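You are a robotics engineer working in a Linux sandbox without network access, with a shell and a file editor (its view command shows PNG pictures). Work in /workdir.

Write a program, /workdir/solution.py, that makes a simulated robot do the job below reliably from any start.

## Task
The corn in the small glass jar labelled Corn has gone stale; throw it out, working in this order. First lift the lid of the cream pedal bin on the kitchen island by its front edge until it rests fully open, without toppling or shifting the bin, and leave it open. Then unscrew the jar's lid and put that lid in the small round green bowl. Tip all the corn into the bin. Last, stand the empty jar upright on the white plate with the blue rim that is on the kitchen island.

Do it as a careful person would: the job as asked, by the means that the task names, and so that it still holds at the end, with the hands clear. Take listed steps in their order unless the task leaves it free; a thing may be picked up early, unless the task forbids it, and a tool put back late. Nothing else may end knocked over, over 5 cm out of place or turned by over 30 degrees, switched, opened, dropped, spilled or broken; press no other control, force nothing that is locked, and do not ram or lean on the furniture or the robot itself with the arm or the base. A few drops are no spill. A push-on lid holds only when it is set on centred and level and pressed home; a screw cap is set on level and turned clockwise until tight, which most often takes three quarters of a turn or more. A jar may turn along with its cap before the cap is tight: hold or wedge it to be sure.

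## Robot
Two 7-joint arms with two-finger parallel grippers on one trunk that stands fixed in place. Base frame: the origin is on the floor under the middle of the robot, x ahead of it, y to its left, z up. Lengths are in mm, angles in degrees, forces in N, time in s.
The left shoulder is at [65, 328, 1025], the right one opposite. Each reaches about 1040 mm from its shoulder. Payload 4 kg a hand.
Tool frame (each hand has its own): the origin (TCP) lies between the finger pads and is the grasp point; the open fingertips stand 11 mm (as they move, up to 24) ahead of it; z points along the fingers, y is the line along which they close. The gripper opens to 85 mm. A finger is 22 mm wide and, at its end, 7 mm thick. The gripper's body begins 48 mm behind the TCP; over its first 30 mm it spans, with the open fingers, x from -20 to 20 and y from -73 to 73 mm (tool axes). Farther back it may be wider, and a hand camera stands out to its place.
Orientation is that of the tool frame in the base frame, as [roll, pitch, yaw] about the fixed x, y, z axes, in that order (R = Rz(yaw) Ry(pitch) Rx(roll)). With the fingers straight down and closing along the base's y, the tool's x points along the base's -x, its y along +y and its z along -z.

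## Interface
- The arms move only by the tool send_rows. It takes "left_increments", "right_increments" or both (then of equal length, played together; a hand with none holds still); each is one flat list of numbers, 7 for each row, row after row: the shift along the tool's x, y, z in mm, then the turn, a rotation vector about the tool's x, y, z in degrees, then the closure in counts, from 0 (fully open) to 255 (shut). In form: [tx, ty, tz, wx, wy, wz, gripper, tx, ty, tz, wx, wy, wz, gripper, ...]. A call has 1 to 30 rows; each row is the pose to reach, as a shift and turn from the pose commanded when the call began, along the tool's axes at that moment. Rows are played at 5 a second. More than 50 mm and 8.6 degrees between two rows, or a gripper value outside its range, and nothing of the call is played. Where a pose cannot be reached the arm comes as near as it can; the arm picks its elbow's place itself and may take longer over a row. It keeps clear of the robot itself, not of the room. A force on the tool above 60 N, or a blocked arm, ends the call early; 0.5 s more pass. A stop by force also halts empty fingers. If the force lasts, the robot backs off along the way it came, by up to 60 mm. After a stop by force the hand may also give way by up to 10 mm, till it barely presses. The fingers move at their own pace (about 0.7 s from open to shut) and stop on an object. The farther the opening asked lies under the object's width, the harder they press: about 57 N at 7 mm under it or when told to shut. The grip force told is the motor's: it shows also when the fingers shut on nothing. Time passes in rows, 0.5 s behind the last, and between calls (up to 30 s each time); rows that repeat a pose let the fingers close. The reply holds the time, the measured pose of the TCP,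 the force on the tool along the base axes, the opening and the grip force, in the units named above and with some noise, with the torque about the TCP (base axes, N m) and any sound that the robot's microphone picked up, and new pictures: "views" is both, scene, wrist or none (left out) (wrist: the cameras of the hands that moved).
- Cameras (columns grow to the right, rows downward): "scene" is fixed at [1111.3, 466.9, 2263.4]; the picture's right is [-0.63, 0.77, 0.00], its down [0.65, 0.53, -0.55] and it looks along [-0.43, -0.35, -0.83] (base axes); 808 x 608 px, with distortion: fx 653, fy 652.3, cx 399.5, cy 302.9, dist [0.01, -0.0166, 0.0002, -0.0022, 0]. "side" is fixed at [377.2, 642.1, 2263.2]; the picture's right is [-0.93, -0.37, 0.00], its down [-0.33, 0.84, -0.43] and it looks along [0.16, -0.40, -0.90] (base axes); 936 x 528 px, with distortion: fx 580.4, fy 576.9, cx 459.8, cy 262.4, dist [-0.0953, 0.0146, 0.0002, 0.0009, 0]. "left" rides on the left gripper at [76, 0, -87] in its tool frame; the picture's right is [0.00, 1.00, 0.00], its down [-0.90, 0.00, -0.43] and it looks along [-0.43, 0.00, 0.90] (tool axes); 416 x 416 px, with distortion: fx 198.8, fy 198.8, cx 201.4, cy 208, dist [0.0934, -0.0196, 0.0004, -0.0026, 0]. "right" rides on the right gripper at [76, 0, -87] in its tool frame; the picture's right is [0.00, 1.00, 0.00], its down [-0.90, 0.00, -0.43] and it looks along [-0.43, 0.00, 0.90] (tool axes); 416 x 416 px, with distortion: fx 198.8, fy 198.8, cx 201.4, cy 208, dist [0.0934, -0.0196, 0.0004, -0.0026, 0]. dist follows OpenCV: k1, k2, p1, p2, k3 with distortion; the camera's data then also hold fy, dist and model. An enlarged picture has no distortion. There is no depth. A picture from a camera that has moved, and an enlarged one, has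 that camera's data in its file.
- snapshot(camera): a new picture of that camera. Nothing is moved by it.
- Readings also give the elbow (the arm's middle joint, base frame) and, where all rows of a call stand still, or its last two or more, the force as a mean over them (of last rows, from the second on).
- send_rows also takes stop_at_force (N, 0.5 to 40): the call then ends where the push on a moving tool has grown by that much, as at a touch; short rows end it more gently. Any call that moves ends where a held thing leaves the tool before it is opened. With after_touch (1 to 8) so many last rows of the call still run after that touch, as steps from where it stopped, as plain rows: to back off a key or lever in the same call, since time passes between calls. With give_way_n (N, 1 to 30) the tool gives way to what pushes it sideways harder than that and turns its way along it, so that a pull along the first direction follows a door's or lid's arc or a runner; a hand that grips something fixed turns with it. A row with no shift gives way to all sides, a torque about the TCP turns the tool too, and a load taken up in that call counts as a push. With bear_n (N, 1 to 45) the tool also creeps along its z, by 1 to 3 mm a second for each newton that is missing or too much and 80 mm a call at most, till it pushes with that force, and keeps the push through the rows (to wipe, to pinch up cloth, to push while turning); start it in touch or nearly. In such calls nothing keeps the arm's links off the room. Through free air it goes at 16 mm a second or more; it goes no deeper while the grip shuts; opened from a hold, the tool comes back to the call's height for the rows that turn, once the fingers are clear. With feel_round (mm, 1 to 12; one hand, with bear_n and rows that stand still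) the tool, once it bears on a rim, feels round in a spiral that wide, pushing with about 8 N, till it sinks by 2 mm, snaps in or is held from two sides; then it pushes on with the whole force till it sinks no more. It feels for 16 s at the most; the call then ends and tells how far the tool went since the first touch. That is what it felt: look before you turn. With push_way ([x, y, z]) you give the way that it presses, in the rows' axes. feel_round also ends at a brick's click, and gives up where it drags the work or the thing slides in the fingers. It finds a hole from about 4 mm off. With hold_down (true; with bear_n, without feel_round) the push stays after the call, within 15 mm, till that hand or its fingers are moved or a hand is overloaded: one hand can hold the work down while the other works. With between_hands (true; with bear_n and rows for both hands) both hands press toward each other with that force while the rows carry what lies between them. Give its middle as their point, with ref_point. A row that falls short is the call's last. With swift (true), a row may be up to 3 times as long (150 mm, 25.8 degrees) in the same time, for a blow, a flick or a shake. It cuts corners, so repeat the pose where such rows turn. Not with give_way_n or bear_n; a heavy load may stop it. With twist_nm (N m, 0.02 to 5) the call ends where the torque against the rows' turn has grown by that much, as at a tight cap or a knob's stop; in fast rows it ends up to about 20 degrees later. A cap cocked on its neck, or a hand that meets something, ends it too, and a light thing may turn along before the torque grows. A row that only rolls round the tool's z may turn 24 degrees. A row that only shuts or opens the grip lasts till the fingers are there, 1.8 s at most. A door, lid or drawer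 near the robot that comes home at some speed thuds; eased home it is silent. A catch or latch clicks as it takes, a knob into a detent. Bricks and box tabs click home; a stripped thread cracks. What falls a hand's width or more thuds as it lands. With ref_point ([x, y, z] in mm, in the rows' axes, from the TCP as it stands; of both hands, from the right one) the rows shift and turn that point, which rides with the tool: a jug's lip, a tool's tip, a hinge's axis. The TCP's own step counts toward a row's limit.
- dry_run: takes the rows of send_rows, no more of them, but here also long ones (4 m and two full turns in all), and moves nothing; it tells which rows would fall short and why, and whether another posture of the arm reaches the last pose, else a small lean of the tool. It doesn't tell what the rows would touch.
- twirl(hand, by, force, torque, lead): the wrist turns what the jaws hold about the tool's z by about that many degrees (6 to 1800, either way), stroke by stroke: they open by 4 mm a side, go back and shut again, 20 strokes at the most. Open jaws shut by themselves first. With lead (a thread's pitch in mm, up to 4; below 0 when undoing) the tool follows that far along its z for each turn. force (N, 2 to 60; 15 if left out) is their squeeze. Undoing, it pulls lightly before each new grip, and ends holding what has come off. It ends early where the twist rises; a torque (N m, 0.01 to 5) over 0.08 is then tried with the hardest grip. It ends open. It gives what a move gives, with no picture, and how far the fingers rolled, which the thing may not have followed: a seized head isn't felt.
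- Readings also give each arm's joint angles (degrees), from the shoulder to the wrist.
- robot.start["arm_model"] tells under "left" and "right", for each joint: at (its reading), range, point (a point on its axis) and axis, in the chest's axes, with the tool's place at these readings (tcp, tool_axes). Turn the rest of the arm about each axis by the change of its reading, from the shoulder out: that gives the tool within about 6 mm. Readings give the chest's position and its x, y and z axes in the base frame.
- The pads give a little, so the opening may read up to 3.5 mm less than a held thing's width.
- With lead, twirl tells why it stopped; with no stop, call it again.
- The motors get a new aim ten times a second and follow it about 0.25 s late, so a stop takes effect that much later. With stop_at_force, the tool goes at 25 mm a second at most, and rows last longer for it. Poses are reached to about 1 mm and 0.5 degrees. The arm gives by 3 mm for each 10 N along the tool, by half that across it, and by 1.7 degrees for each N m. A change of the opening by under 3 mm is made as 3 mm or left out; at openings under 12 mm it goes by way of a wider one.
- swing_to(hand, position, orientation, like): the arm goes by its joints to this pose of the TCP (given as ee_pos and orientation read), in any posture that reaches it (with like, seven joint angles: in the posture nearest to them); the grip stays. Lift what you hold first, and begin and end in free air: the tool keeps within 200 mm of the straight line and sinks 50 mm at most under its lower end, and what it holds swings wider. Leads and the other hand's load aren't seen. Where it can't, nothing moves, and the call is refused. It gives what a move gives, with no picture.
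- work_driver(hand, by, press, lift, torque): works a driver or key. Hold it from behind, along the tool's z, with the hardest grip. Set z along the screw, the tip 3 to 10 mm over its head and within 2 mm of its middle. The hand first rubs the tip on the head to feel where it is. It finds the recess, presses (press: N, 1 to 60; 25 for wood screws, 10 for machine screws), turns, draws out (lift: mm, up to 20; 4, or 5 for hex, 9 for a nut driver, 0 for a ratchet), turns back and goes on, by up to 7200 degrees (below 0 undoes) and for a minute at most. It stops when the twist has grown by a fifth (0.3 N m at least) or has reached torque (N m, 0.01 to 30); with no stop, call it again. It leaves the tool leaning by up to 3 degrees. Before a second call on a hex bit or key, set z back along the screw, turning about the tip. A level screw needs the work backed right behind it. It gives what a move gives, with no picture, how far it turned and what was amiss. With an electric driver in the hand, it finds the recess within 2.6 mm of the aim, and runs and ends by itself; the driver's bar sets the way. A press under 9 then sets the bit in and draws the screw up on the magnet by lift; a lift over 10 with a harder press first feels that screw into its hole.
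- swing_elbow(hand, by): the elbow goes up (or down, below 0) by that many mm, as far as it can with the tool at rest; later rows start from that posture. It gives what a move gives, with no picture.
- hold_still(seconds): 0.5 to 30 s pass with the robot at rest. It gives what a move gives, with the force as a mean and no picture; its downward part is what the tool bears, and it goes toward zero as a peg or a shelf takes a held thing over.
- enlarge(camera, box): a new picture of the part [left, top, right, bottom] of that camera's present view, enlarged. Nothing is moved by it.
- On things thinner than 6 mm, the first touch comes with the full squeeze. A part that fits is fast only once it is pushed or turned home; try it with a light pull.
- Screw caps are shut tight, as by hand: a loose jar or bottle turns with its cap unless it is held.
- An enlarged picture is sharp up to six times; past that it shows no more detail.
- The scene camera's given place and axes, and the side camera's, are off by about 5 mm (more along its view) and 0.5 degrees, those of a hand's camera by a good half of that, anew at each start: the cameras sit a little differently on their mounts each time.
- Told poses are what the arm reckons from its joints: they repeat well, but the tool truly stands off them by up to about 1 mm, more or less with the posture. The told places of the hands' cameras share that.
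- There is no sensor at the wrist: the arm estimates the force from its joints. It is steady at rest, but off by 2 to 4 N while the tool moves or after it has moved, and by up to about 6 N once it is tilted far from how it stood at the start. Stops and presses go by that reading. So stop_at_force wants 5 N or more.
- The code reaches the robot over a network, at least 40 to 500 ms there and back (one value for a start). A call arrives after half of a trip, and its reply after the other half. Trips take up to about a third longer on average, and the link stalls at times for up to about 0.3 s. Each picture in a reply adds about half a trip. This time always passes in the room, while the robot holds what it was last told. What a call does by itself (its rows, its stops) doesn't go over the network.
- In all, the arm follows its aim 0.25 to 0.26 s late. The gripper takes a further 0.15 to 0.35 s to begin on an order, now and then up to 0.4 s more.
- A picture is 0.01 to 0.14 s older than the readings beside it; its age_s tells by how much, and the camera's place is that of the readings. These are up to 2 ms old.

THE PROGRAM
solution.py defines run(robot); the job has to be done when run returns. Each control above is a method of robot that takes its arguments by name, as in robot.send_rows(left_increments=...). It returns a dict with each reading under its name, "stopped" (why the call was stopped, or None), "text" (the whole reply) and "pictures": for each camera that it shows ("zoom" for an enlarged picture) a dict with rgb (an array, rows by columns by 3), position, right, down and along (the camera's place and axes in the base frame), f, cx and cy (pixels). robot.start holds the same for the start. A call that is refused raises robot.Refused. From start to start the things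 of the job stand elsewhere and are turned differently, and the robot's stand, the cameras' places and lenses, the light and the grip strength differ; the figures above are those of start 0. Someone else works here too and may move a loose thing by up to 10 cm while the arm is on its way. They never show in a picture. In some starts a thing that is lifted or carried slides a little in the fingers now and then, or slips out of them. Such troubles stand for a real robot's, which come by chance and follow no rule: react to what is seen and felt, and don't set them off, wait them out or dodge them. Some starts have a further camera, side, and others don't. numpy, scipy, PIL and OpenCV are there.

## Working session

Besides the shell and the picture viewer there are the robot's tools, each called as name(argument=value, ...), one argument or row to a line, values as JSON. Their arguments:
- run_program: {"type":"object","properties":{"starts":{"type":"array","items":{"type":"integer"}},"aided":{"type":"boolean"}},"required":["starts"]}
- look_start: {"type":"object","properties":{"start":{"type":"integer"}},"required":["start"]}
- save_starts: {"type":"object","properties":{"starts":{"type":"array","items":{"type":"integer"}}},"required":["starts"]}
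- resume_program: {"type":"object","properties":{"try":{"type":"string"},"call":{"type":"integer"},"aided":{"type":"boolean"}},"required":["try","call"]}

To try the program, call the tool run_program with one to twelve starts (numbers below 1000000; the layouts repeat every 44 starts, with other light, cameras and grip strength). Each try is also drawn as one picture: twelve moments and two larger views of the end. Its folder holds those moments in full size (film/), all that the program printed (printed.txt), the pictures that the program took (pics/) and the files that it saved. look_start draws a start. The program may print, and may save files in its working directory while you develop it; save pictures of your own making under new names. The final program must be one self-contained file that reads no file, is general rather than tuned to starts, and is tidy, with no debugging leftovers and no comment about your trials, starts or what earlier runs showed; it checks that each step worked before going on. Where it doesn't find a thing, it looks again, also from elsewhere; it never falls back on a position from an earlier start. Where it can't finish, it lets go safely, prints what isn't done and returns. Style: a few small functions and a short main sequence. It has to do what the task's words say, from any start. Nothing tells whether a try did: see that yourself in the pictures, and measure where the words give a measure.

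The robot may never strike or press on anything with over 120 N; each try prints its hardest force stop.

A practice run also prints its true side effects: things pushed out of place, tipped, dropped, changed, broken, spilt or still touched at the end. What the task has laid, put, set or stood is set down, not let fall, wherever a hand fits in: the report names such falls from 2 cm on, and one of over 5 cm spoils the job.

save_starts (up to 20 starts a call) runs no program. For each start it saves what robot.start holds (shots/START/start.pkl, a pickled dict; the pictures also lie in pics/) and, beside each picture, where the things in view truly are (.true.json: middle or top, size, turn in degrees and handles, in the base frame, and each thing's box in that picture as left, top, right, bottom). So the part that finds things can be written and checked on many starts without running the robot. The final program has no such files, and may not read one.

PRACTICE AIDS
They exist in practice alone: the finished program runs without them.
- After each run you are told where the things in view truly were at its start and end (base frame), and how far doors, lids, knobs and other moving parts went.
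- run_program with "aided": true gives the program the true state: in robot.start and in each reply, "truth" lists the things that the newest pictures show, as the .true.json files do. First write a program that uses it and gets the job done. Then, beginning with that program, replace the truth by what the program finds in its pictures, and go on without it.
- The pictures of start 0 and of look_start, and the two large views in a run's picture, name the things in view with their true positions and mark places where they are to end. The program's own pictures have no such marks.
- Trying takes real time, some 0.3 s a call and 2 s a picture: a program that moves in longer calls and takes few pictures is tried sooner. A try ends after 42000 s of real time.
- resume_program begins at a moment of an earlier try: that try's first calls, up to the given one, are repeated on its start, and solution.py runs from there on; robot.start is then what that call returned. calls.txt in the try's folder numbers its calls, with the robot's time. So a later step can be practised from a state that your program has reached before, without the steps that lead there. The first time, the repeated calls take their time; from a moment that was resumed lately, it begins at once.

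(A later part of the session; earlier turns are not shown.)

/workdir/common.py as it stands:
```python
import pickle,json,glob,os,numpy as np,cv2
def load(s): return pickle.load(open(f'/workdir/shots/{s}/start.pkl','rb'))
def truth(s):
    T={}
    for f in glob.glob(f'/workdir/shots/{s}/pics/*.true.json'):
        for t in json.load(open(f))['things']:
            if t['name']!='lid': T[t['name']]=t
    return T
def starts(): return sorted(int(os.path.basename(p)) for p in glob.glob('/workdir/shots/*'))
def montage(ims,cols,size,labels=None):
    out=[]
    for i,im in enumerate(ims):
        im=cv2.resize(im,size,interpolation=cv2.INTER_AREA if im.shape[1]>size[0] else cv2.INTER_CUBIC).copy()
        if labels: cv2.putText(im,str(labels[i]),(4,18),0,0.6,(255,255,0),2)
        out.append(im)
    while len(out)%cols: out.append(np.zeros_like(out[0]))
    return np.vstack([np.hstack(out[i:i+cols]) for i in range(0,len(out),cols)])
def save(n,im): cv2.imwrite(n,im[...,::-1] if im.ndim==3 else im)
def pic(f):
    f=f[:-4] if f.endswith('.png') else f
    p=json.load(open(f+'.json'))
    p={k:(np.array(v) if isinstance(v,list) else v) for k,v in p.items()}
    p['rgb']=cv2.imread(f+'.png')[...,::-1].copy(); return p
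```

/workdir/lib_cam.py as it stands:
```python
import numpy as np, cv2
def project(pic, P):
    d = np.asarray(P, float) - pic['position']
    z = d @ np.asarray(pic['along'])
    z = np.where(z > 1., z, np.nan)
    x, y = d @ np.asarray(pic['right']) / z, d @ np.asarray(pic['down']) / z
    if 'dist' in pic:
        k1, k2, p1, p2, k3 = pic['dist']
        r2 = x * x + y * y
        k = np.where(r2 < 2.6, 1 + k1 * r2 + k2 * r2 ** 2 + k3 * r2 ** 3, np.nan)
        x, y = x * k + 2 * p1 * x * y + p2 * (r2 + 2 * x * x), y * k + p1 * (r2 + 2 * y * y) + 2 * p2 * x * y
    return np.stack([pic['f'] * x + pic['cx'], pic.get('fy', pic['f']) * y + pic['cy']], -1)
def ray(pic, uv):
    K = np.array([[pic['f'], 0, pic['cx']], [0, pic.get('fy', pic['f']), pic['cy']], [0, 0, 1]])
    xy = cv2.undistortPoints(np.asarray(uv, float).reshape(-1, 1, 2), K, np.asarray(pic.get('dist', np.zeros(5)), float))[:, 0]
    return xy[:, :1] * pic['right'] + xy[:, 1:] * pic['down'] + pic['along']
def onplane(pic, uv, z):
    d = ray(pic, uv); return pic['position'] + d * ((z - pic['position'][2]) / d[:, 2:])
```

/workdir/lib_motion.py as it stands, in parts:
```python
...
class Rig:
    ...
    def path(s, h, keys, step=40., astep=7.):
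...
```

View /workdir/v/m1.png

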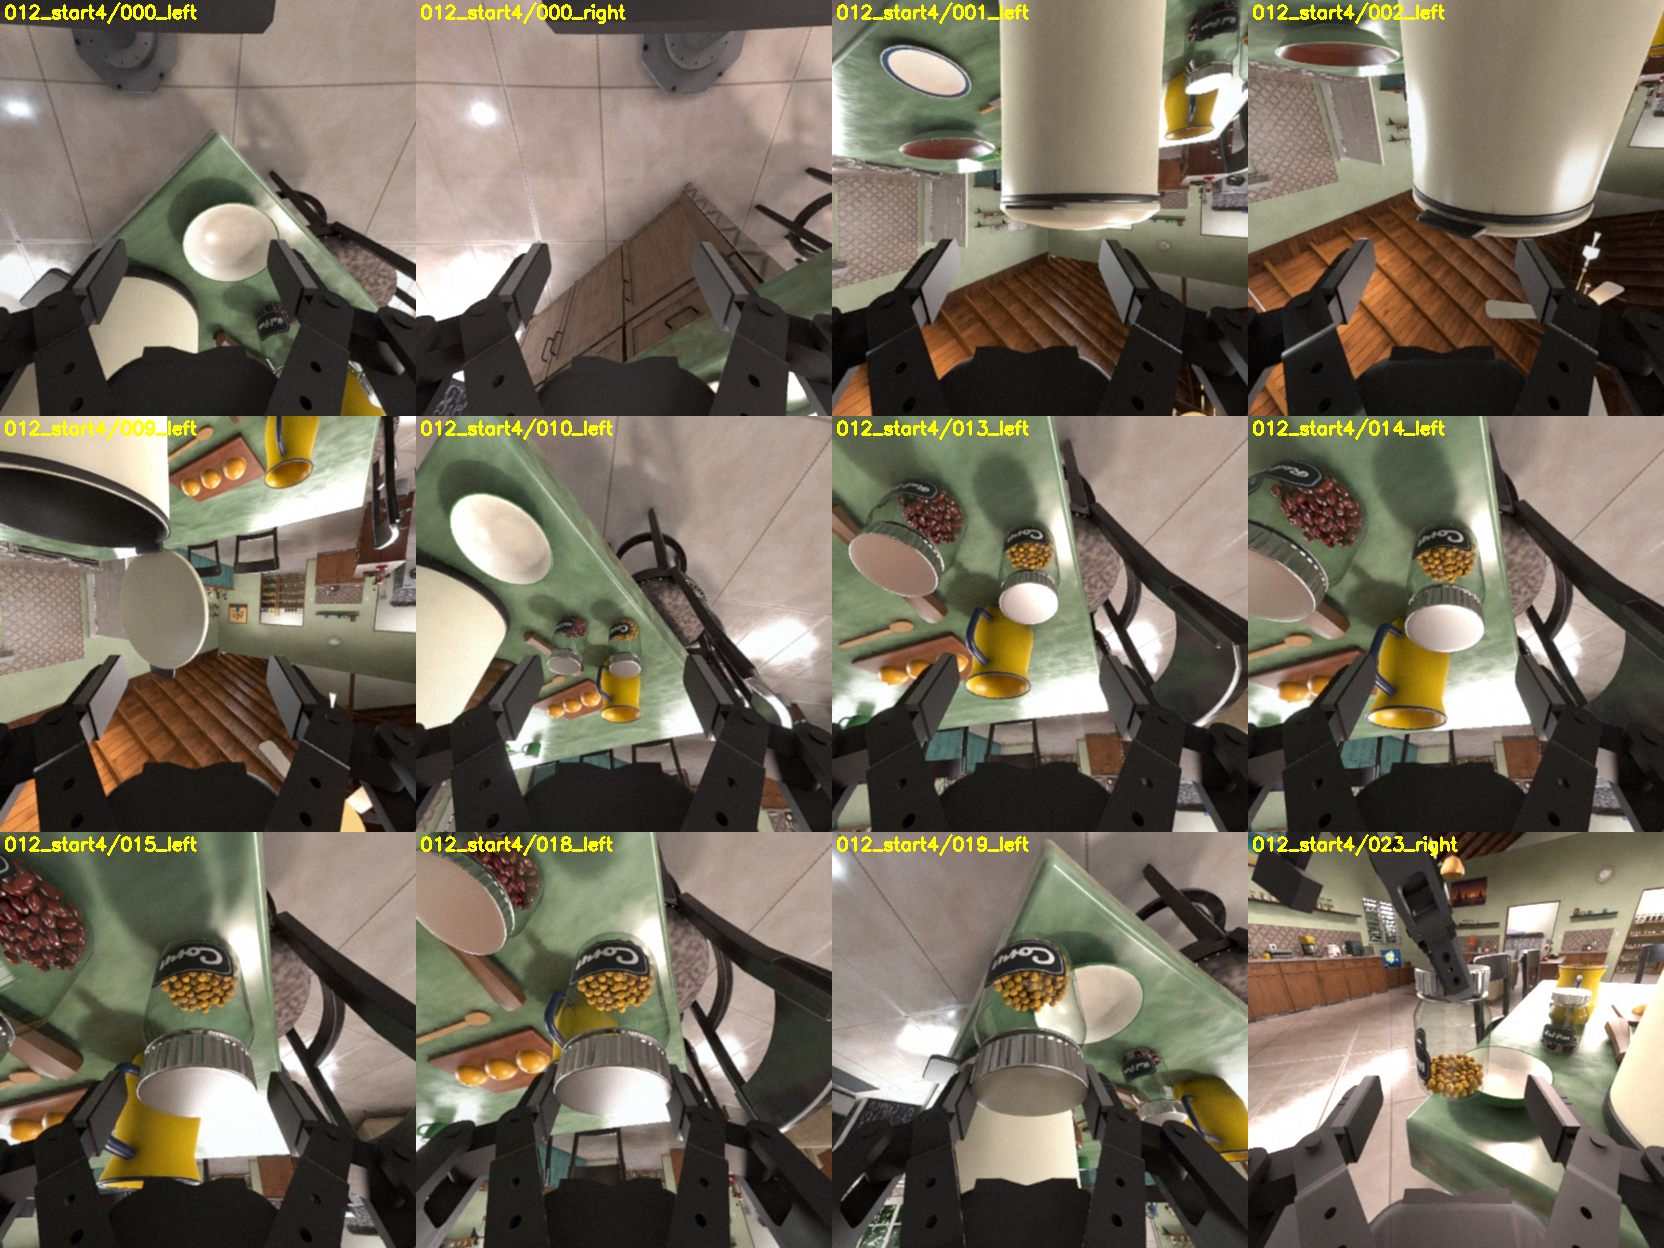

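View /workdir/v/m.png

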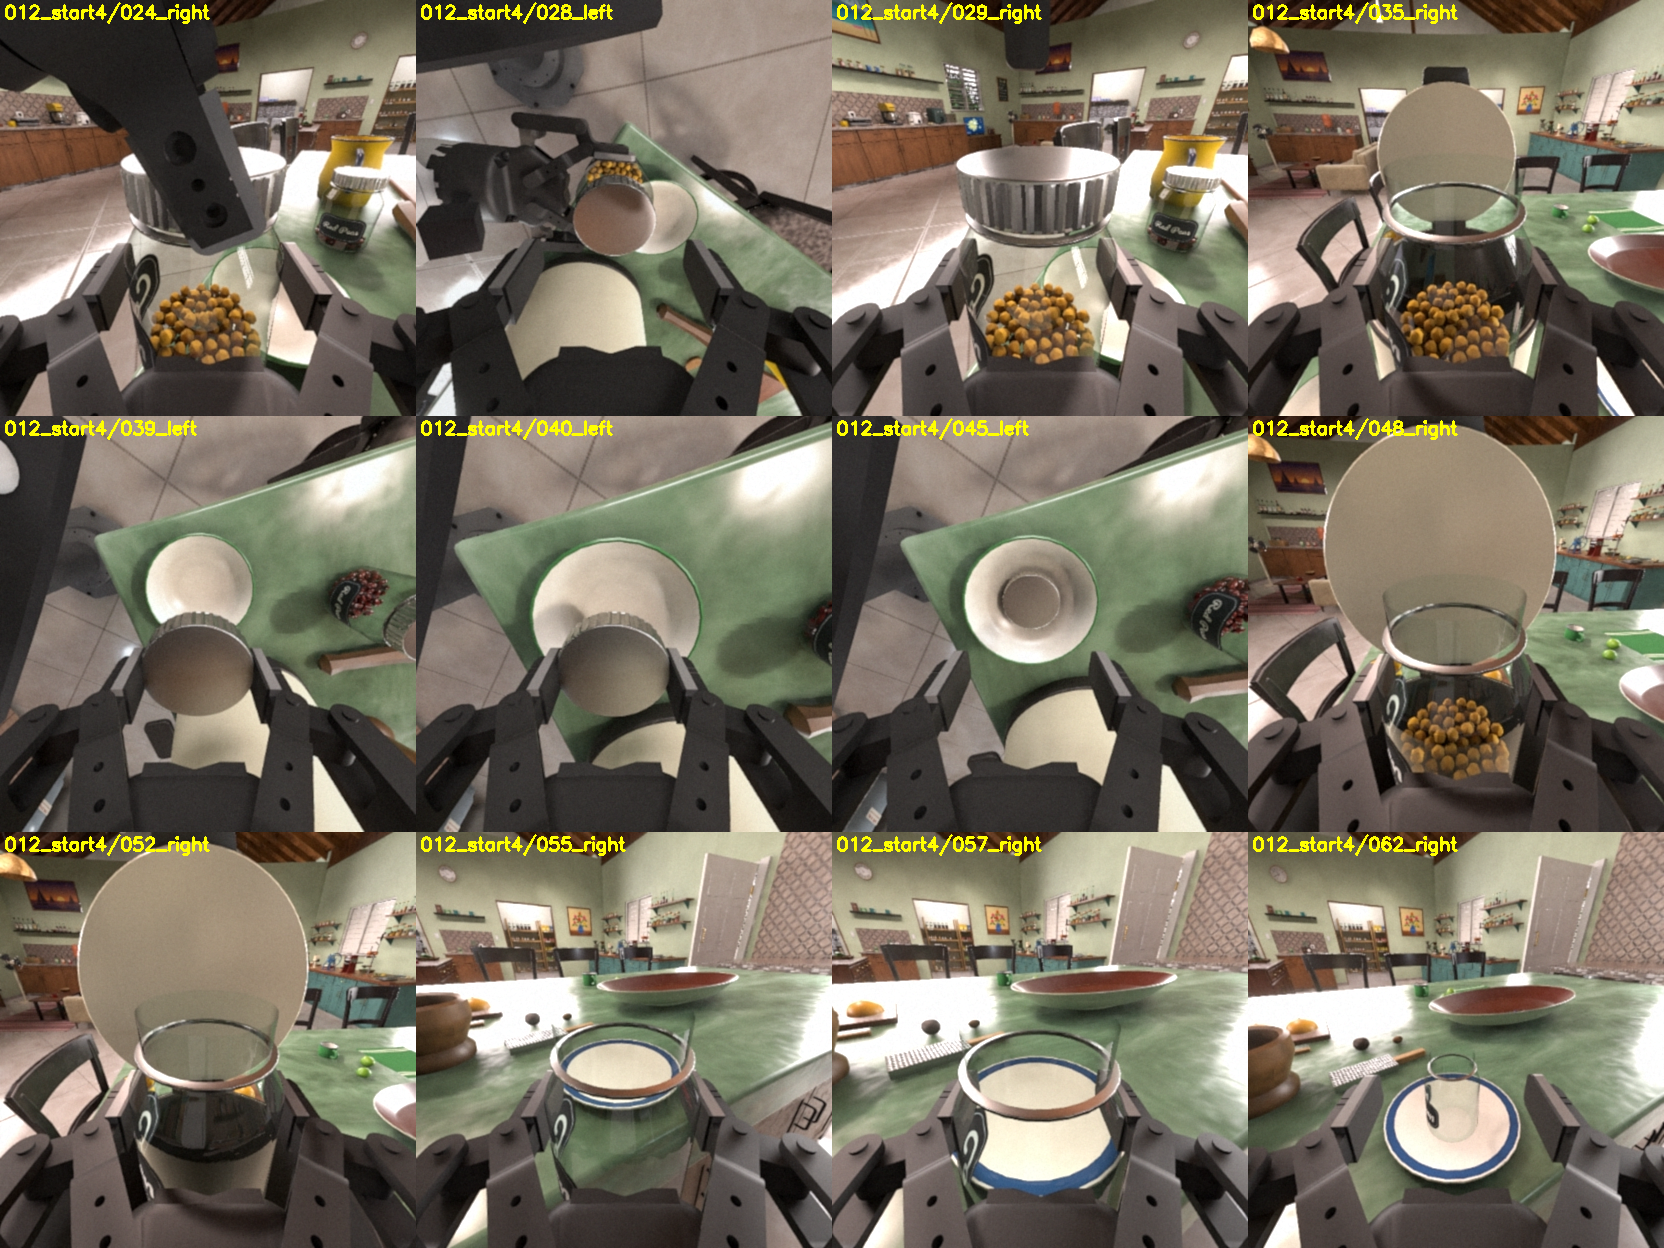

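```bash
cd /workdir; cat > inhand.py <<'E'
import json,sys,glob,numpy as np
from scipy.spatial.transform import Rotation as Rot
for d in sys.argv[1:]:
    L=json.load(open(d+'/log.json')); print(d)
    for l in L:
        if not l['pics'] or 'left_ee_pos' not in l: continue
        T={t['name']:t for t in l['truth']}
        if 'corn storage jar' not in T: continue
        j=T['corn storage jar']
        if l['tag'] in('lift','carry','approach'): h='left'
        elif l['tag'] in('regrip','wait','overbin','back','toplate','set'): h='right'
        else: continue
        R=Rot.from_euler('xyz',l[h+'_orientation'],degrees=True).as_matrix()
        v=np.array(j['centre'])-l[h+'_ee_pos']
        if h=='left':
            y=R[:,1]; f=np.cross([0,0,1],y); v=np.array([v@f,v@y,v[2]])
        else: v=R.T@v
        print('  ',l['tag'][:4],v.round(0).astype(int),j['tilt'],end=';')
    print()
E
python3 inhand.py runs/012_start{4,8,9,10,22}
```

```text
runs/012_start4
   lift [  0   1 -61] 0;   carr [  1   1 -61] 0;   appr [  1   1 -62] 0;   appr [  0   0 -62] 0;   regr [-2  1  0] 0;   wait [-3  0  1] 0;   over [-6  0  0] 2;   back [-6  1  1] 2;   topl [-7  0  0] 2;   topl [ -8   1 -11] 0;   topl [ -7   1 -12] 0;   set [ -8   1 -12] 0;   set [-109    1  139] 0;
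runs/012_start8
   lift [  0   0 -60] 0;   carr [  0  -1 -60] 0;   appr [  0  -1 -60] 0;   appr [  0  -1 -60] 0;   regr [-2  1  0] 0;   wait [-3  0 -1] 1;   over [-2  1 -2] 1;   back [-3  0 -2] 0;   topl [-8  0 -5] 1;   topl [-9  0 -5] 1;   topl [-8  0 -5] 1;   set [-9  0 -4] 1;   set [-107    1  146] 0;
runs/012_start9
   lift [  0   0 -60] 0;   carr [ -1  -1 -62] 0;   appr [ -1  -1 -62] 1;   appr [ -1   0 -62] 1;   regr [-2  1  1] 1;   wait [-3  1  2] 0;   over [-3  1  2] 1;   back [-7  1  0] 2;   topl [-8  1 -9] 0;   topl [ -8   1 -10] 0;   topl [ -8   0 -12] 0;   set [ -8   1 -12] 0;   set [-107    2  139] 0;
runs/012_start10
   lift [   1   -1 -139] 0;   lift [ -51    0 -169] 0;   lift [ -26    1 -114] 0;   lift [  0   0 -59] 0;   lift [  0   0 -60] 0;   carr [ -1   0 -60] 1;   appr [ -1   0 -59] 1;   appr [ -1   0 -59] 1;   regr [-3  0  0] 1;   wait [-4  0  1] 0;   over [-3  0  0] 0;   back [-5  0 -4] 3;   topl [-8  0 -7] 2;   topl [-8  0 -6] 2;   topl [-8  0 -6] 2;   set [-8  1 -7] 2;   set [-109    0  146] 0;
runs/012_start22
   lift [ -1   0 -60] 0;   carr [ -2   0 -60] 0;   appr [ -2   0 -60] 0;   appr [ -2   0 -60] 0;   regr [-3  0  0] 1;   wait [-3  0  0] 0;   over [-4  0  0] 0;   back [-4 -1 -1] 0;   topl [-4 -1  0] 0;   topl [-4  0  0] 0;   topl [-4 -1  0] 0;   set [-5  0  0] 1;   set [-106   -1  149] 0;
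```

```bash
cd /workdir; cat > t1.py <<'E'
from common import *
from lib_cam import *
from scipy.spatial.transform import Rotation as Rot
ims=[]
for s,h in ((4,'left'),(4,'right'),(7,'left'),(12,'right')):
    S=load(s); p=S['pictures'][h]
    P=np.array(S[h+'_ee_pos']); R=Rot.from_euler('xyz',S[h+'_orientation'],degrees=True).as_matrix()
    print(R.T@(p['position']-P),R.T@p['along'],R.T@p['right'],S[h+'_opening'],p['f'],p['cx'],p['cy'],p['dist'])
    k=4
    im=cv2.resize(p['rgb'][216:],None,fx=k,fy=k,interpolation=cv2.INTER_CUBIC)
    im=(255*(im/255.)**0.6).astype(np.uint8)
    for sg in(-1,1):
        pts=np.array([[-11,42.5,-26.5],[-11,42.5,11],[11,42.5,11],[11,49.5,11],[11,49.5,-26.5],[11,42.5,-26.5],[11,42.5,11]])*[1,sg,1]
        uv=(project(p,P+pts@R.T)-[0,216]+.5)*k-.5
        cv2.polylines(im,[uv.round().astype(np.int32)],False,(255,0,0),1)
    ims.append(im)
save('v/m.png',np.vstack(ims[:2]))
E
python3 t1.py
```

```text
[ 76.7         -0.25079622 -86.39969387] [-4.32200000e-01  4.73938796e-04  9.01800546e-01] [ 5.00000000e-04  1.00000092e+00 -3.45330498e-04] 85.3 198.8 201.4 208.0 [ 0.0934 -0.0196  0.0004 -0.0026  0.    ]
[ 77.20075508  -0.5165793  -86.69923045] [-4.31196900e-01 -5.77944929e-04  9.02202383e-01] [-9.45329584e-04  1.00000167e+00  1.54668962e-04] 85.3 198.8 201.4 208.0 [ 0.0934 -0.0196  0.0004 -0.0026  0.    ]
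[ 7.55489730e+01  3.21215096e-02 -8.66319897e+01] [-4.29025973e-01  7.48459321e-04  9.03350167e-01] [-0.0010476   0.9999997  -0.00129817] 85.1 198.8 201.4 208.0 [ 0.0934 -0.0196  0.0004 -0.0026  0.    ]
[ 75.60040845   0.16805272 -86.6       ] [-4.30501090e-01 -2.48634615e-04  9.02700000e-01] [-3.54668436e-04  1.00000214e+00  1.00000000e-04] 85.1 198.8 201.4 208.0 [ 0.0934 -0.0196  0.0004 -0.0026  0.    ]
```

View /workdir/v/m.png

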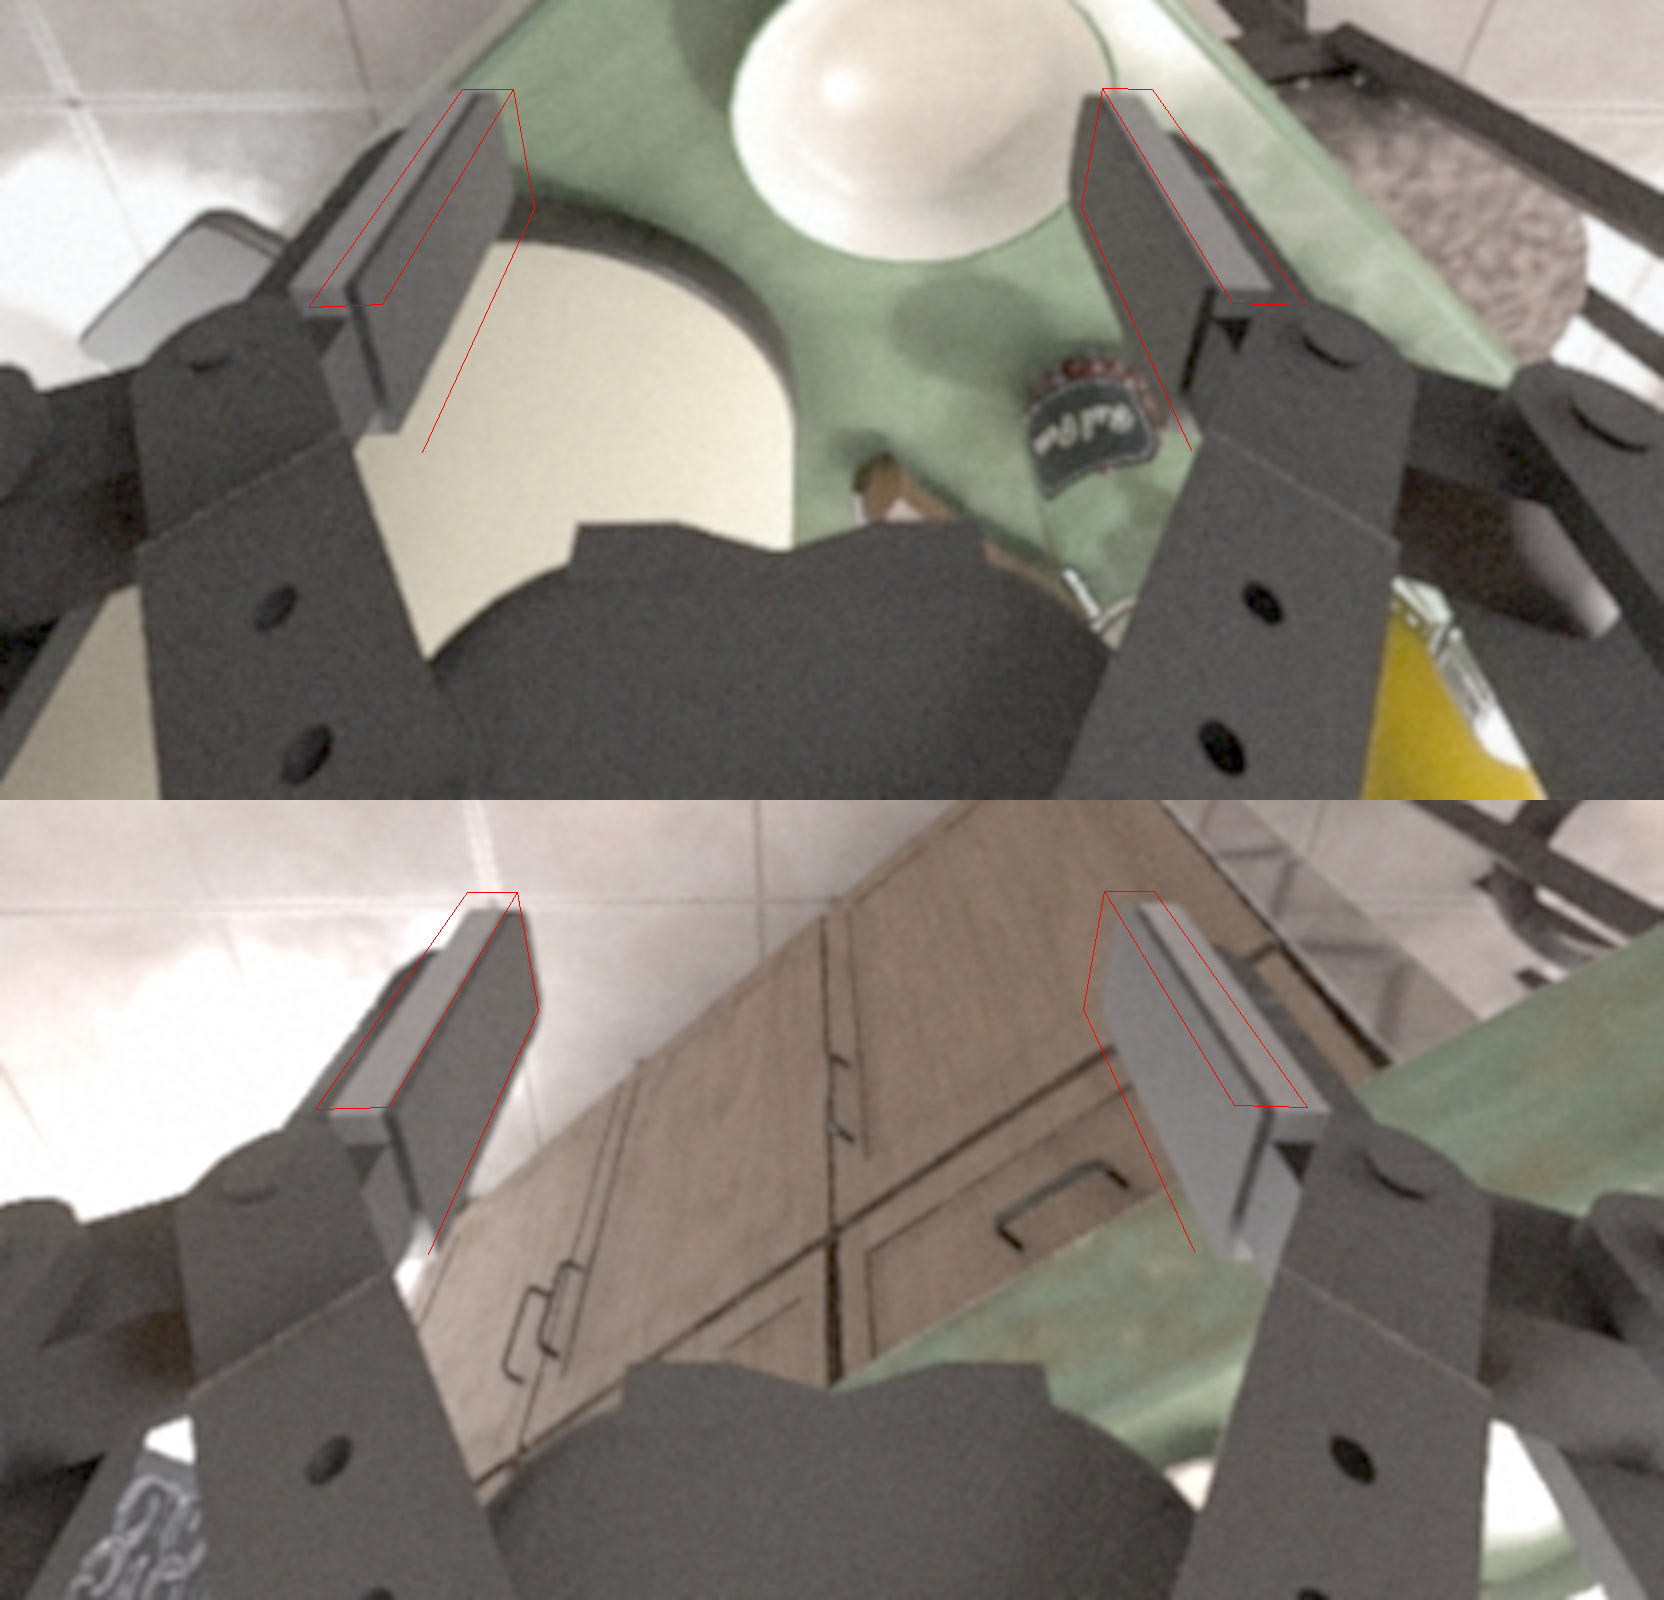

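```bash
cd /workdir; cat > lib_see.py <<'E'
import numpy as np, cv2
def project(pic, points):
    axes = np.float32([pic['right'], pic['down'], pic['along']])
    x, y, z = np.moveaxis((np.float32(points) - np.float32(pic['position'])) @ axes.T, -1, 0)
    z = np.maximum(z, 1)
    x, y = x / z, y / z
    k1, k2, p1, p2, k3 = pic.get('dist', [0] * 5)
    r2 = np.minimum(x * x + y * y, 2.6)
    k = 1 + r2 * (k1 + r2 * (k2 + r2 * k3)) + 2 * (p1 * y + p2 * x)
    return np.float32([pic['f'] * (x * k + p2 * r2) + pic['cx'], pic.get('fy', pic['f']) * (y * k + p1 * r2) + pic['cy']])

def sample(image, uv):
    u, v = np.clip(uv, -9, 9999).reshape(2, -1, uv.shape[-1])
    parts = [cv2.remap(image, u[i:i + 30000], v[i:i + 30000], cv2.INTER_LINEAR) for i in range(0, len(u), 30000)]
    return np.concatenate(parts).reshape(uv.shape[1:] + image.shape[2:])

def blur(image, sigma):
    return cv2.GaussianBlur(np.float32(image), (0, 0), sigma)

def edges(pic):
    if 'edges' not in pic:
        lab = blur(cv2.cvtColor(np.ascontiguousarray(pic['rgb'], np.uint8), cv2.COLOR_RGB2LAB), 0.7)
        gx, gy = cv2.Sobel(lab, -1, 1, 0) / 8, cv2.Sobel(lab, -1, 0, 1) / 8
        xx, yy, xy = (gx * gx).sum(2), (gy * gy).sum(2), (gx * gy).sum(2)
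        pic['edges'] = np.dstack([yy - xx, -2 * xy]) / (xx + yy + blur(xx + yy, 2.5) + 8)[..., None] * 1.4
    return pic['edges']

def match(pic, outlines, slack=0.):
    """outlines (N, M, 2, 3)"""
    middle = outlines[len(outlines) // 2].mean((0, 1))
    sigma = 0.5 + 0.5 * slack * pic['f'] / np.linalg.norm(middle - pic['position'])
    a, b = project(pic, outlines[:, :, 0]), project(pic, outlines[:, :, 1])
    field = sample(blur(edges(pic), sigma), (a + b) / 2)
    du, dv = b - a
    return ((field[..., 0] * (du * du - dv * dv) + field[..., 1] * 2 * du * dv) / (du * du + dv * dv + 1e-6))

def grid(centre, span, step):
    axes = [c + step * np.arange(-(s // step), s // step + 1) for c, s in zip(centre, span)]
    return np.stack(np.meshgrid(*axes, indexing='ij'), -1).reshape(-1, len(axes)).astype(np.float32)

def search(score, guess, span, step, fine=0.3):
    while True:
        places = grid(guess, span, step)
        scores = score(places, step)
        guess = places[np.argmax(scores)]
        if step <= fine:
            return guess.astype(float), float(scores.max())
        span, step = np.minimum(span, 1.5 * step), step / 2

def line(a, b, n):
    p = np.linspace(a, b, n + 1)
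    return np.stack([p[:-1], p[1:]], 1)

def ring(r, z=0., n=40, start=0., end=360.):
    t = np.radians(np.linspace(start, end, n + 1))
    p = np.column_stack([r * np.cos(t), r * np.sin(t), np.full(n + 1, z)])
    return np.stack([p[:-1], p[1:]], 1)

def fit(pics, outline, guess, span, step, fine=0.3):
    outline = np.float32(outline)
    return search(lambda P, s: np.mean([match(p, P[:, None, None] + outline, s).mean(1) for p in pics], 0), guess, span, step, fine)

def draw(pic, outline, k=2, col=(255, 0, 0), im=None):
    if im is None: im = cv2.resize(pic['rgb'], None, fx=k, fy=k, interpolation=cv2.INTER_CUBIC)
    uv = np.moveaxis(project(pic, outline), 0, -1)
    for a, b in ((uv + .5) * k - .5):
        if np.abs([a, b]).max() < 1e4: cv2.line(im, tuple((a * 16).astype(int).tolist()), tuple(((a + (b - a) * .6) * 16).astype(int).tolist()), col, 1, cv2.LINE_AA, 4)
    return im
E
cat > t2.py <<'E'
from common import *
from lib_see import *
from scipy.spatial.transform import Rotation as Rot
import time
np.set_printoptions(precision=2,suppress=True,linewidth=200)
def intool(S,h):
    p=dict(S['pictures'][h]); P=np.array(S[h+'_ee_pos']); R=Rot.from_euler('xyz',S[h+'_orientation'],degrees=True).as_matrix()
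    p['position']=R.T@(p['position']-P)
    for k in('right','down','along'): p[k]=R.T@p[k]
    return p
def model(segs):
    o=np.concatenate([line(a,b,n) for a,b,n in segs]); return np.concatenate([o,o*[1,-1,1]])
segs=[([-11,43,-22],[-11,43,5],8),([-6,43,11],[9,43,11],5),([11,44,10.5],[11,49,10.5],4)]
O=model(segs)
res=[];pics=[]
t=time.time()
for s in starts():
    S=load(s)
    for h in('left','right'):
        p=intool(S,h); d,sc=fit([p],O,[0,0,0],[9,9,12],1.5,.2); res.append([*d,sc]); pics.append(p)
res=np.array(res); print(time.time()-t,res.mean(0),res.std(0),res.min(0),res.max(0))
# mean picture seen on plane x=const after alignment
acc=0
for p,r in zip(pics,res):
    ys,zs=np.meshgrid(np.arange(-70,70,.125),np.arange(20,-75,-.125))
    out=[]
    for x in(-11,19.5):
        P=np.dstack([np.full(ys.shape,x),ys,zs])+r[:3]
        out.append(sample(np.float32(np.linalg.norm(edges(p),axis=2)),project(p,P)))
    acc=acc+np.vstack(out)
save('v/m.png',np.uint8(np.clip(acc/len(pics)*300,0,255)))
pickle.dump((pics,res),open('/tmp/cal.pkl','wb'))
print(np.array([p['position'] for p in pics]).mean(0),np.array([p['position'] for p in pics]).std(0))
E
python3 t2.py
```

```text
5.08951735496521 [-0.95 -0.34 -0.38  0.61] [2.49 1.65 3.33 0.04] [-6.38 -4.88 -6.75  0.51] [ 6.    4.31 10.31  0.7 ]
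[ 76.39   0.03 -86.39] [0.6  0.47 0.46]
```

View /workdir/v/m.png

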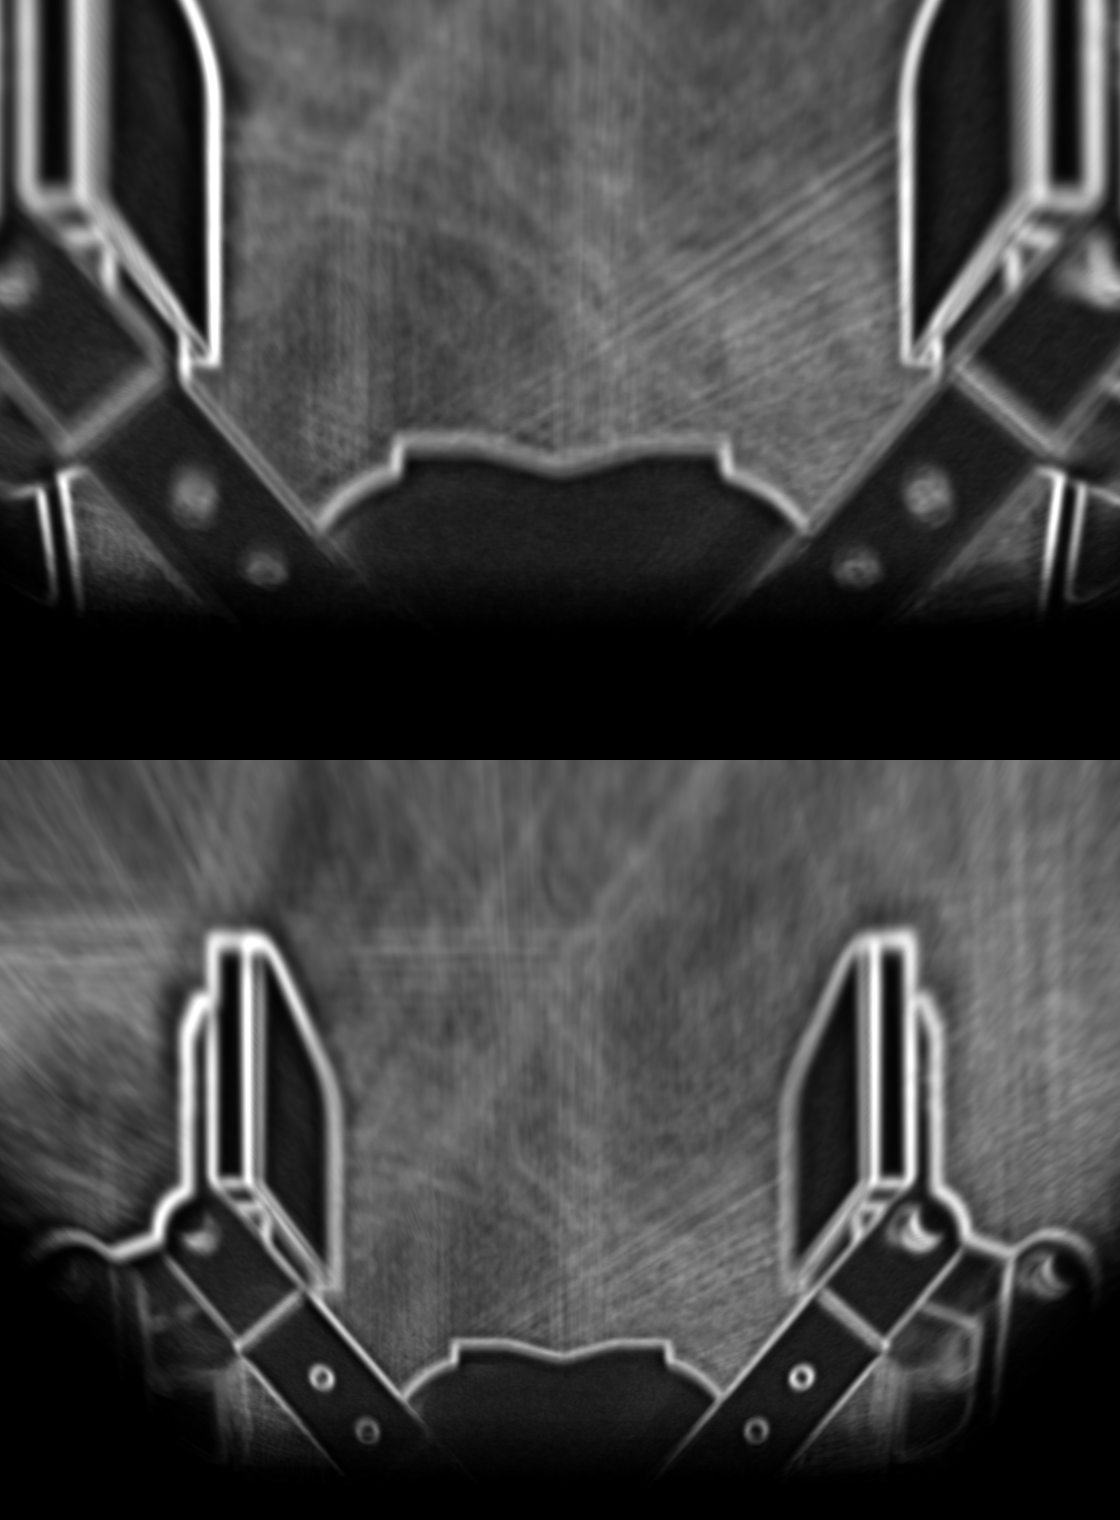

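```bash
cd /workdir; cat > t3.py <<'E'
from common import *
from lib_see import *
from scipy.spatial.transform import Rotation as Rot
np.set_printoptions(precision=2,suppress=True,linewidth=200)
pics,res0=pickle.load(open('/tmp/cal.pkl','rb'))
def model(segs):
    o=np.concatenate([line(a,b,n) for a,b,n in segs]); return np.concatenate([o,o*[1,-1,1]])
segs=[([-12,43,-22],[-12,43,5],6),([-7,43,10.6],[8,43,10.6],4),([10,44,10.1],[10,49,10.1],4),([18.5,30.5,-48.3],[18.5,21,-58.5],4),([18.5,12,-53.3],[18.5,7,-53.3],2)]
O=model(segs)
res=np.array([np.r_[fit([p],O,[0,0,0],[9,9,12],1.5,.2)] for p in pics])
print(res.mean(0),res.std(0),res.min(0),res.max(0)); d=res-res0; print(d.mean(0),d.std(0),abs(d-d.mean(0)).max(0))
print('seg scores',np.mean([match(p,np.float32(O+r[:3])[None],0)[0] for p,r in zip(pics,res)],0)[:20])
E0=[];E1=[]
for i,s in enumerate(starts()):
    S=load(s);T=truth(s); p=S['pictures']['left']; R=Rot.from_euler('xyz',S['left_orientation'],degrees=True).as_matrix()
    W=np.array(T['enamel bowl']['centre']); W[2]=981
    a,sa=fit([p],ring(69),W,[10,10,0],2)
    p['position']=p['position']-R@res[2*i,:3]
    b,sb=fit([p],ring(69),W,[10,10,0],2)
    if sb>.35: E0.append(a-W);E1.append(np.r_[b-W,sb])
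print(len(E0),np.mean(E0,0),np.std(E0,0),np.mean(E1,0),np.std(E1,0),np.abs(E1).max(0))
E
python3 t3.py
```

```text
[ 0.16 -0.26 -0.07  0.61] [2.4  1.6  3.09 0.04] [-5.44 -4.69 -5.44  0.5 ] [ 7.12  4.31 10.12  0.73]
[ 1.11  0.09  0.31 -0.  ] [0.28 0.16 0.47 0.03] [0.95 0.65 1.43 0.09]
seg scores [0.55 0.63 0.73 0.72 0.69 0.68 0.52 0.49 0.46 0.44 0.34 0.38 0.52 0.52 0.66 0.78 0.64 0.4  0.8  0.8 ]
50 [-1.86 -0.52  0.  ] [2.79 2.53 0.  ] [-1.38  0.07  0.    0.66] [1.11 1.23 0.   0.08] [4.   3.25 0.   0.84]
```

```bash
cd /workdir; cat > t4.py <<'E'
from common import *
from lib_see import *
import time
np.set_printoptions(precision=2,suppress=True,linewidth=200)
def second(pics,O,c,span,step,tr,excl):
    P=grid(c,span,step); sc=np.mean([match(p,P[:,None,None]+np.float32(O),step).mean(1) for p in pics],0)
    far=np.linalg.norm(P[:,:2]-tr[:2],axis=1)>excl
    return sc[~far].max(),sc[far].max()
out={}
for s in starts():
    S=load(s);T=truth(s); t=time.time()
    for cam in('scene','side'):
        if cam not in S['pictures']: continue
        p=S['pictures'][cam]
        for n,O,z in(('pedal bin',ring(126),1290),('plate',np.r_[ring(82,0,24),ring(95,2,24)],955),('enamel bowl',ring(69),981)):
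            tr=np.array(T[n]['centre']);tr[2]=z
            a,sa=fit([p],O,tr,[30,30,0],6,1)
            out.setdefault((n,cam),[]).append([s,*(a-tr)[:2],sa,*second([p],O,[700,100,z],[400,600,0],8,tr,40)])
print(time.time()-t)
for k,v in out.items():
    v=np.array(v); print(k,'err',np.median(v[:,1:3],0),v[:,1:3].std(0),'score',np.percentile(v[:,3],[0,10,50]),'margin',np.percentile(v[:,4]/v[:,5],[0,10,50]),'bad',v[v[:,4]<v[:,5]*1.15,0].astype(int))
E
python3 t4.py
```

```text
0.681037425994873
('pedal bin', 'scene') err [-1.5  -0.75] [8.3  8.16] score [0.52 0.6  0.67] margin [1.52 1.67 1.97] bad []
('plate', 'scene') err [ 1.12 -3.  ] [9.41 9.59] score [0.39 0.44 0.5 ] margin [1.35 1.43 1.58] bad []
('enamel bowl', 'scene') err [0.75 0.75] [8.27 8.  ] score [0.23 0.5  0.78] margin [0.2  0.55 0.85] bad [ 0  1  2  3  4  5  6  7  8  9 10 11 12 13 14 15 16 17 18 19 20 21 23 24 25 26 27 28 30 31 32 33 34 35 36 38 39 40 41 42 43 44 45 46 47 88 89]
('pedal bin', 'side') err [-0.75 -2.62] [8.19 6.41] score [0.53 0.57 0.68] margin [1.27 1.41 1.89] bad []
('plate', 'side') err [ 0.75 -1.88] [7.4  6.76] score [0.25 0.36 0.52] margin [0.58 1.08 1.59] bad [ 2  4 10 33 35 36 43]
('enamel bowl', 'side') err [ 0.75 -0.75] [8.19 6.96] score [0.18 0.35 0.86] margin [0.18 0.38 0.89] bad [ 0  1  2  3  4  5  6  7  9 10 11 12 13 14 15 17 18 19 20 21 22 23 24 25 26 27 28 29 30 31 32 33 34 35 36 37 38 39 40 41 42 43 44 45 46 47 88 89]
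```

```bash
cd /workdir; cat > runlib.py <<'E'
from common import *
from lib_see import *
from scipy.spatial.transform import Rotation as Rot
np.set_printoptions(precision=2,suppress=True,linewidth=200)
def _model(segs):
    o=np.concatenate([line(a,b,n) for a,b,n in segs]); return np.concatenate([o,o*[1,-1,1]])
FING=_model([([-12,43,-22],[-12,43,5],6),([-7,43,10.6],[8,43,10.6],4),([10,44,10.1],[10,49,10.1],4),([18.5,30.5,-48.3],[18.5,21,-58.5],4),([18.5,12,-53.3],[18.5,7,-53.3],2)])
def rot(r,h): return Rot.from_euler('xyz',r[h+'_orientation'],degrees=True).as_matrix()
def calib(S,h):
    P=np.array(S[h+'_ee_pos']);R=rot(S,h)
    d,sc=fit([S['pictures'][h]],FING@R.T,P,[9,9,12],1.5,.2)
    return R.T@(P-d)
def runpics(d):
    """list of (tag, cam, pic, truth, reading)"""
    s=int(d.split('start')[-1]); S=load(s); off={h:calib(S,h) for h in('left','right')}
    L=json.load(open(d+'/log.json')); fs=sorted(glob.glob(d+'/pics/*.png'))
    fs=[f for f in fs if not os.path.basename(f).startswith('000')]
    out=[];i=0;last=None
    for l in L:
        if 'left_ee_pos' in l: last=l
        for c in l['pics']:
            f=fs[i];i+=1; assert f.endswith(c+'.png'),(f,c)
            p=pic(f)
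            if c in off: p['position']=p['position']+rot(last,c)@off[c]
            p['file']=f
            out.append((l['tag'],c,p,{t['name']:t for t in l['truth']},last))
    return out,truth(s)
RUNS=[f'runs/012_start{s}' for s in(4,5,7,8,9,10,15,22)]
def allruns():
    f='/tmp/allruns.pkl'
    if not os.path.exists(f): pickle.dump([runpics(d) for d in RUNS],open(f,'wb'))
    return pickle.load(open(f,'rb'))
E
cat > t5.py <<'E'
from runlib import *
A=allruns()
rows=[]
for k in(0,1):
    acc=0;acc2=0
    for P,T in A:
        B=np.array(T['pedal bin']['centre'])*[1,1,0]; p=[x for x in P if x[0]=='lid'][k][2]
        az,z=np.meshgrid(np.radians(np.arange(100,290,.2)),np.arange(1310,1260,-.25))
        W=B+np.dstack([126*np.cos(az),126*np.sin(az),z])
        acc=acc+sample(np.float32(p['rgb']),project(p,W))
        u,v=np.meshgrid(np.arange(-95,95,.2),np.arange(100,170,.25))
        W=B+np.dstack([(-v+u)*.7071,(-v-u)*.7071,0*u+1288])
        acc2=acc2+sample(np.float32(p['rgb']),project(p,W))
        print(k,(p['position']-B).round(),end='')
    rows+=[acc/len(A),acc2/len(A)]
save('v/m.png',np.uint8(255*(np.vstack(rows)/255)**.6))
E
python3 t5.py
```

```text
0 [-326. -143. 1291.]0 [-331. -143. 1288.]0 [-329. -143. 1291.]0 [-316. -164. 1289.]0 [-329. -120. 1290.]0 [-319. -171. 1294.]0 [-321. -153. 1289.]0 [-334.  -96. 1290.]1 [-275. -130. 1187.]1 [-277. -129. 1182.]1 [-275. -130. 1185.]1 [-266. -146. 1186.]1 [-275. -115. 1186.]1 [-269. -153. 1189.]1 [-269. -137. 1186.]1 [-281.  -97. 1184.]
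```

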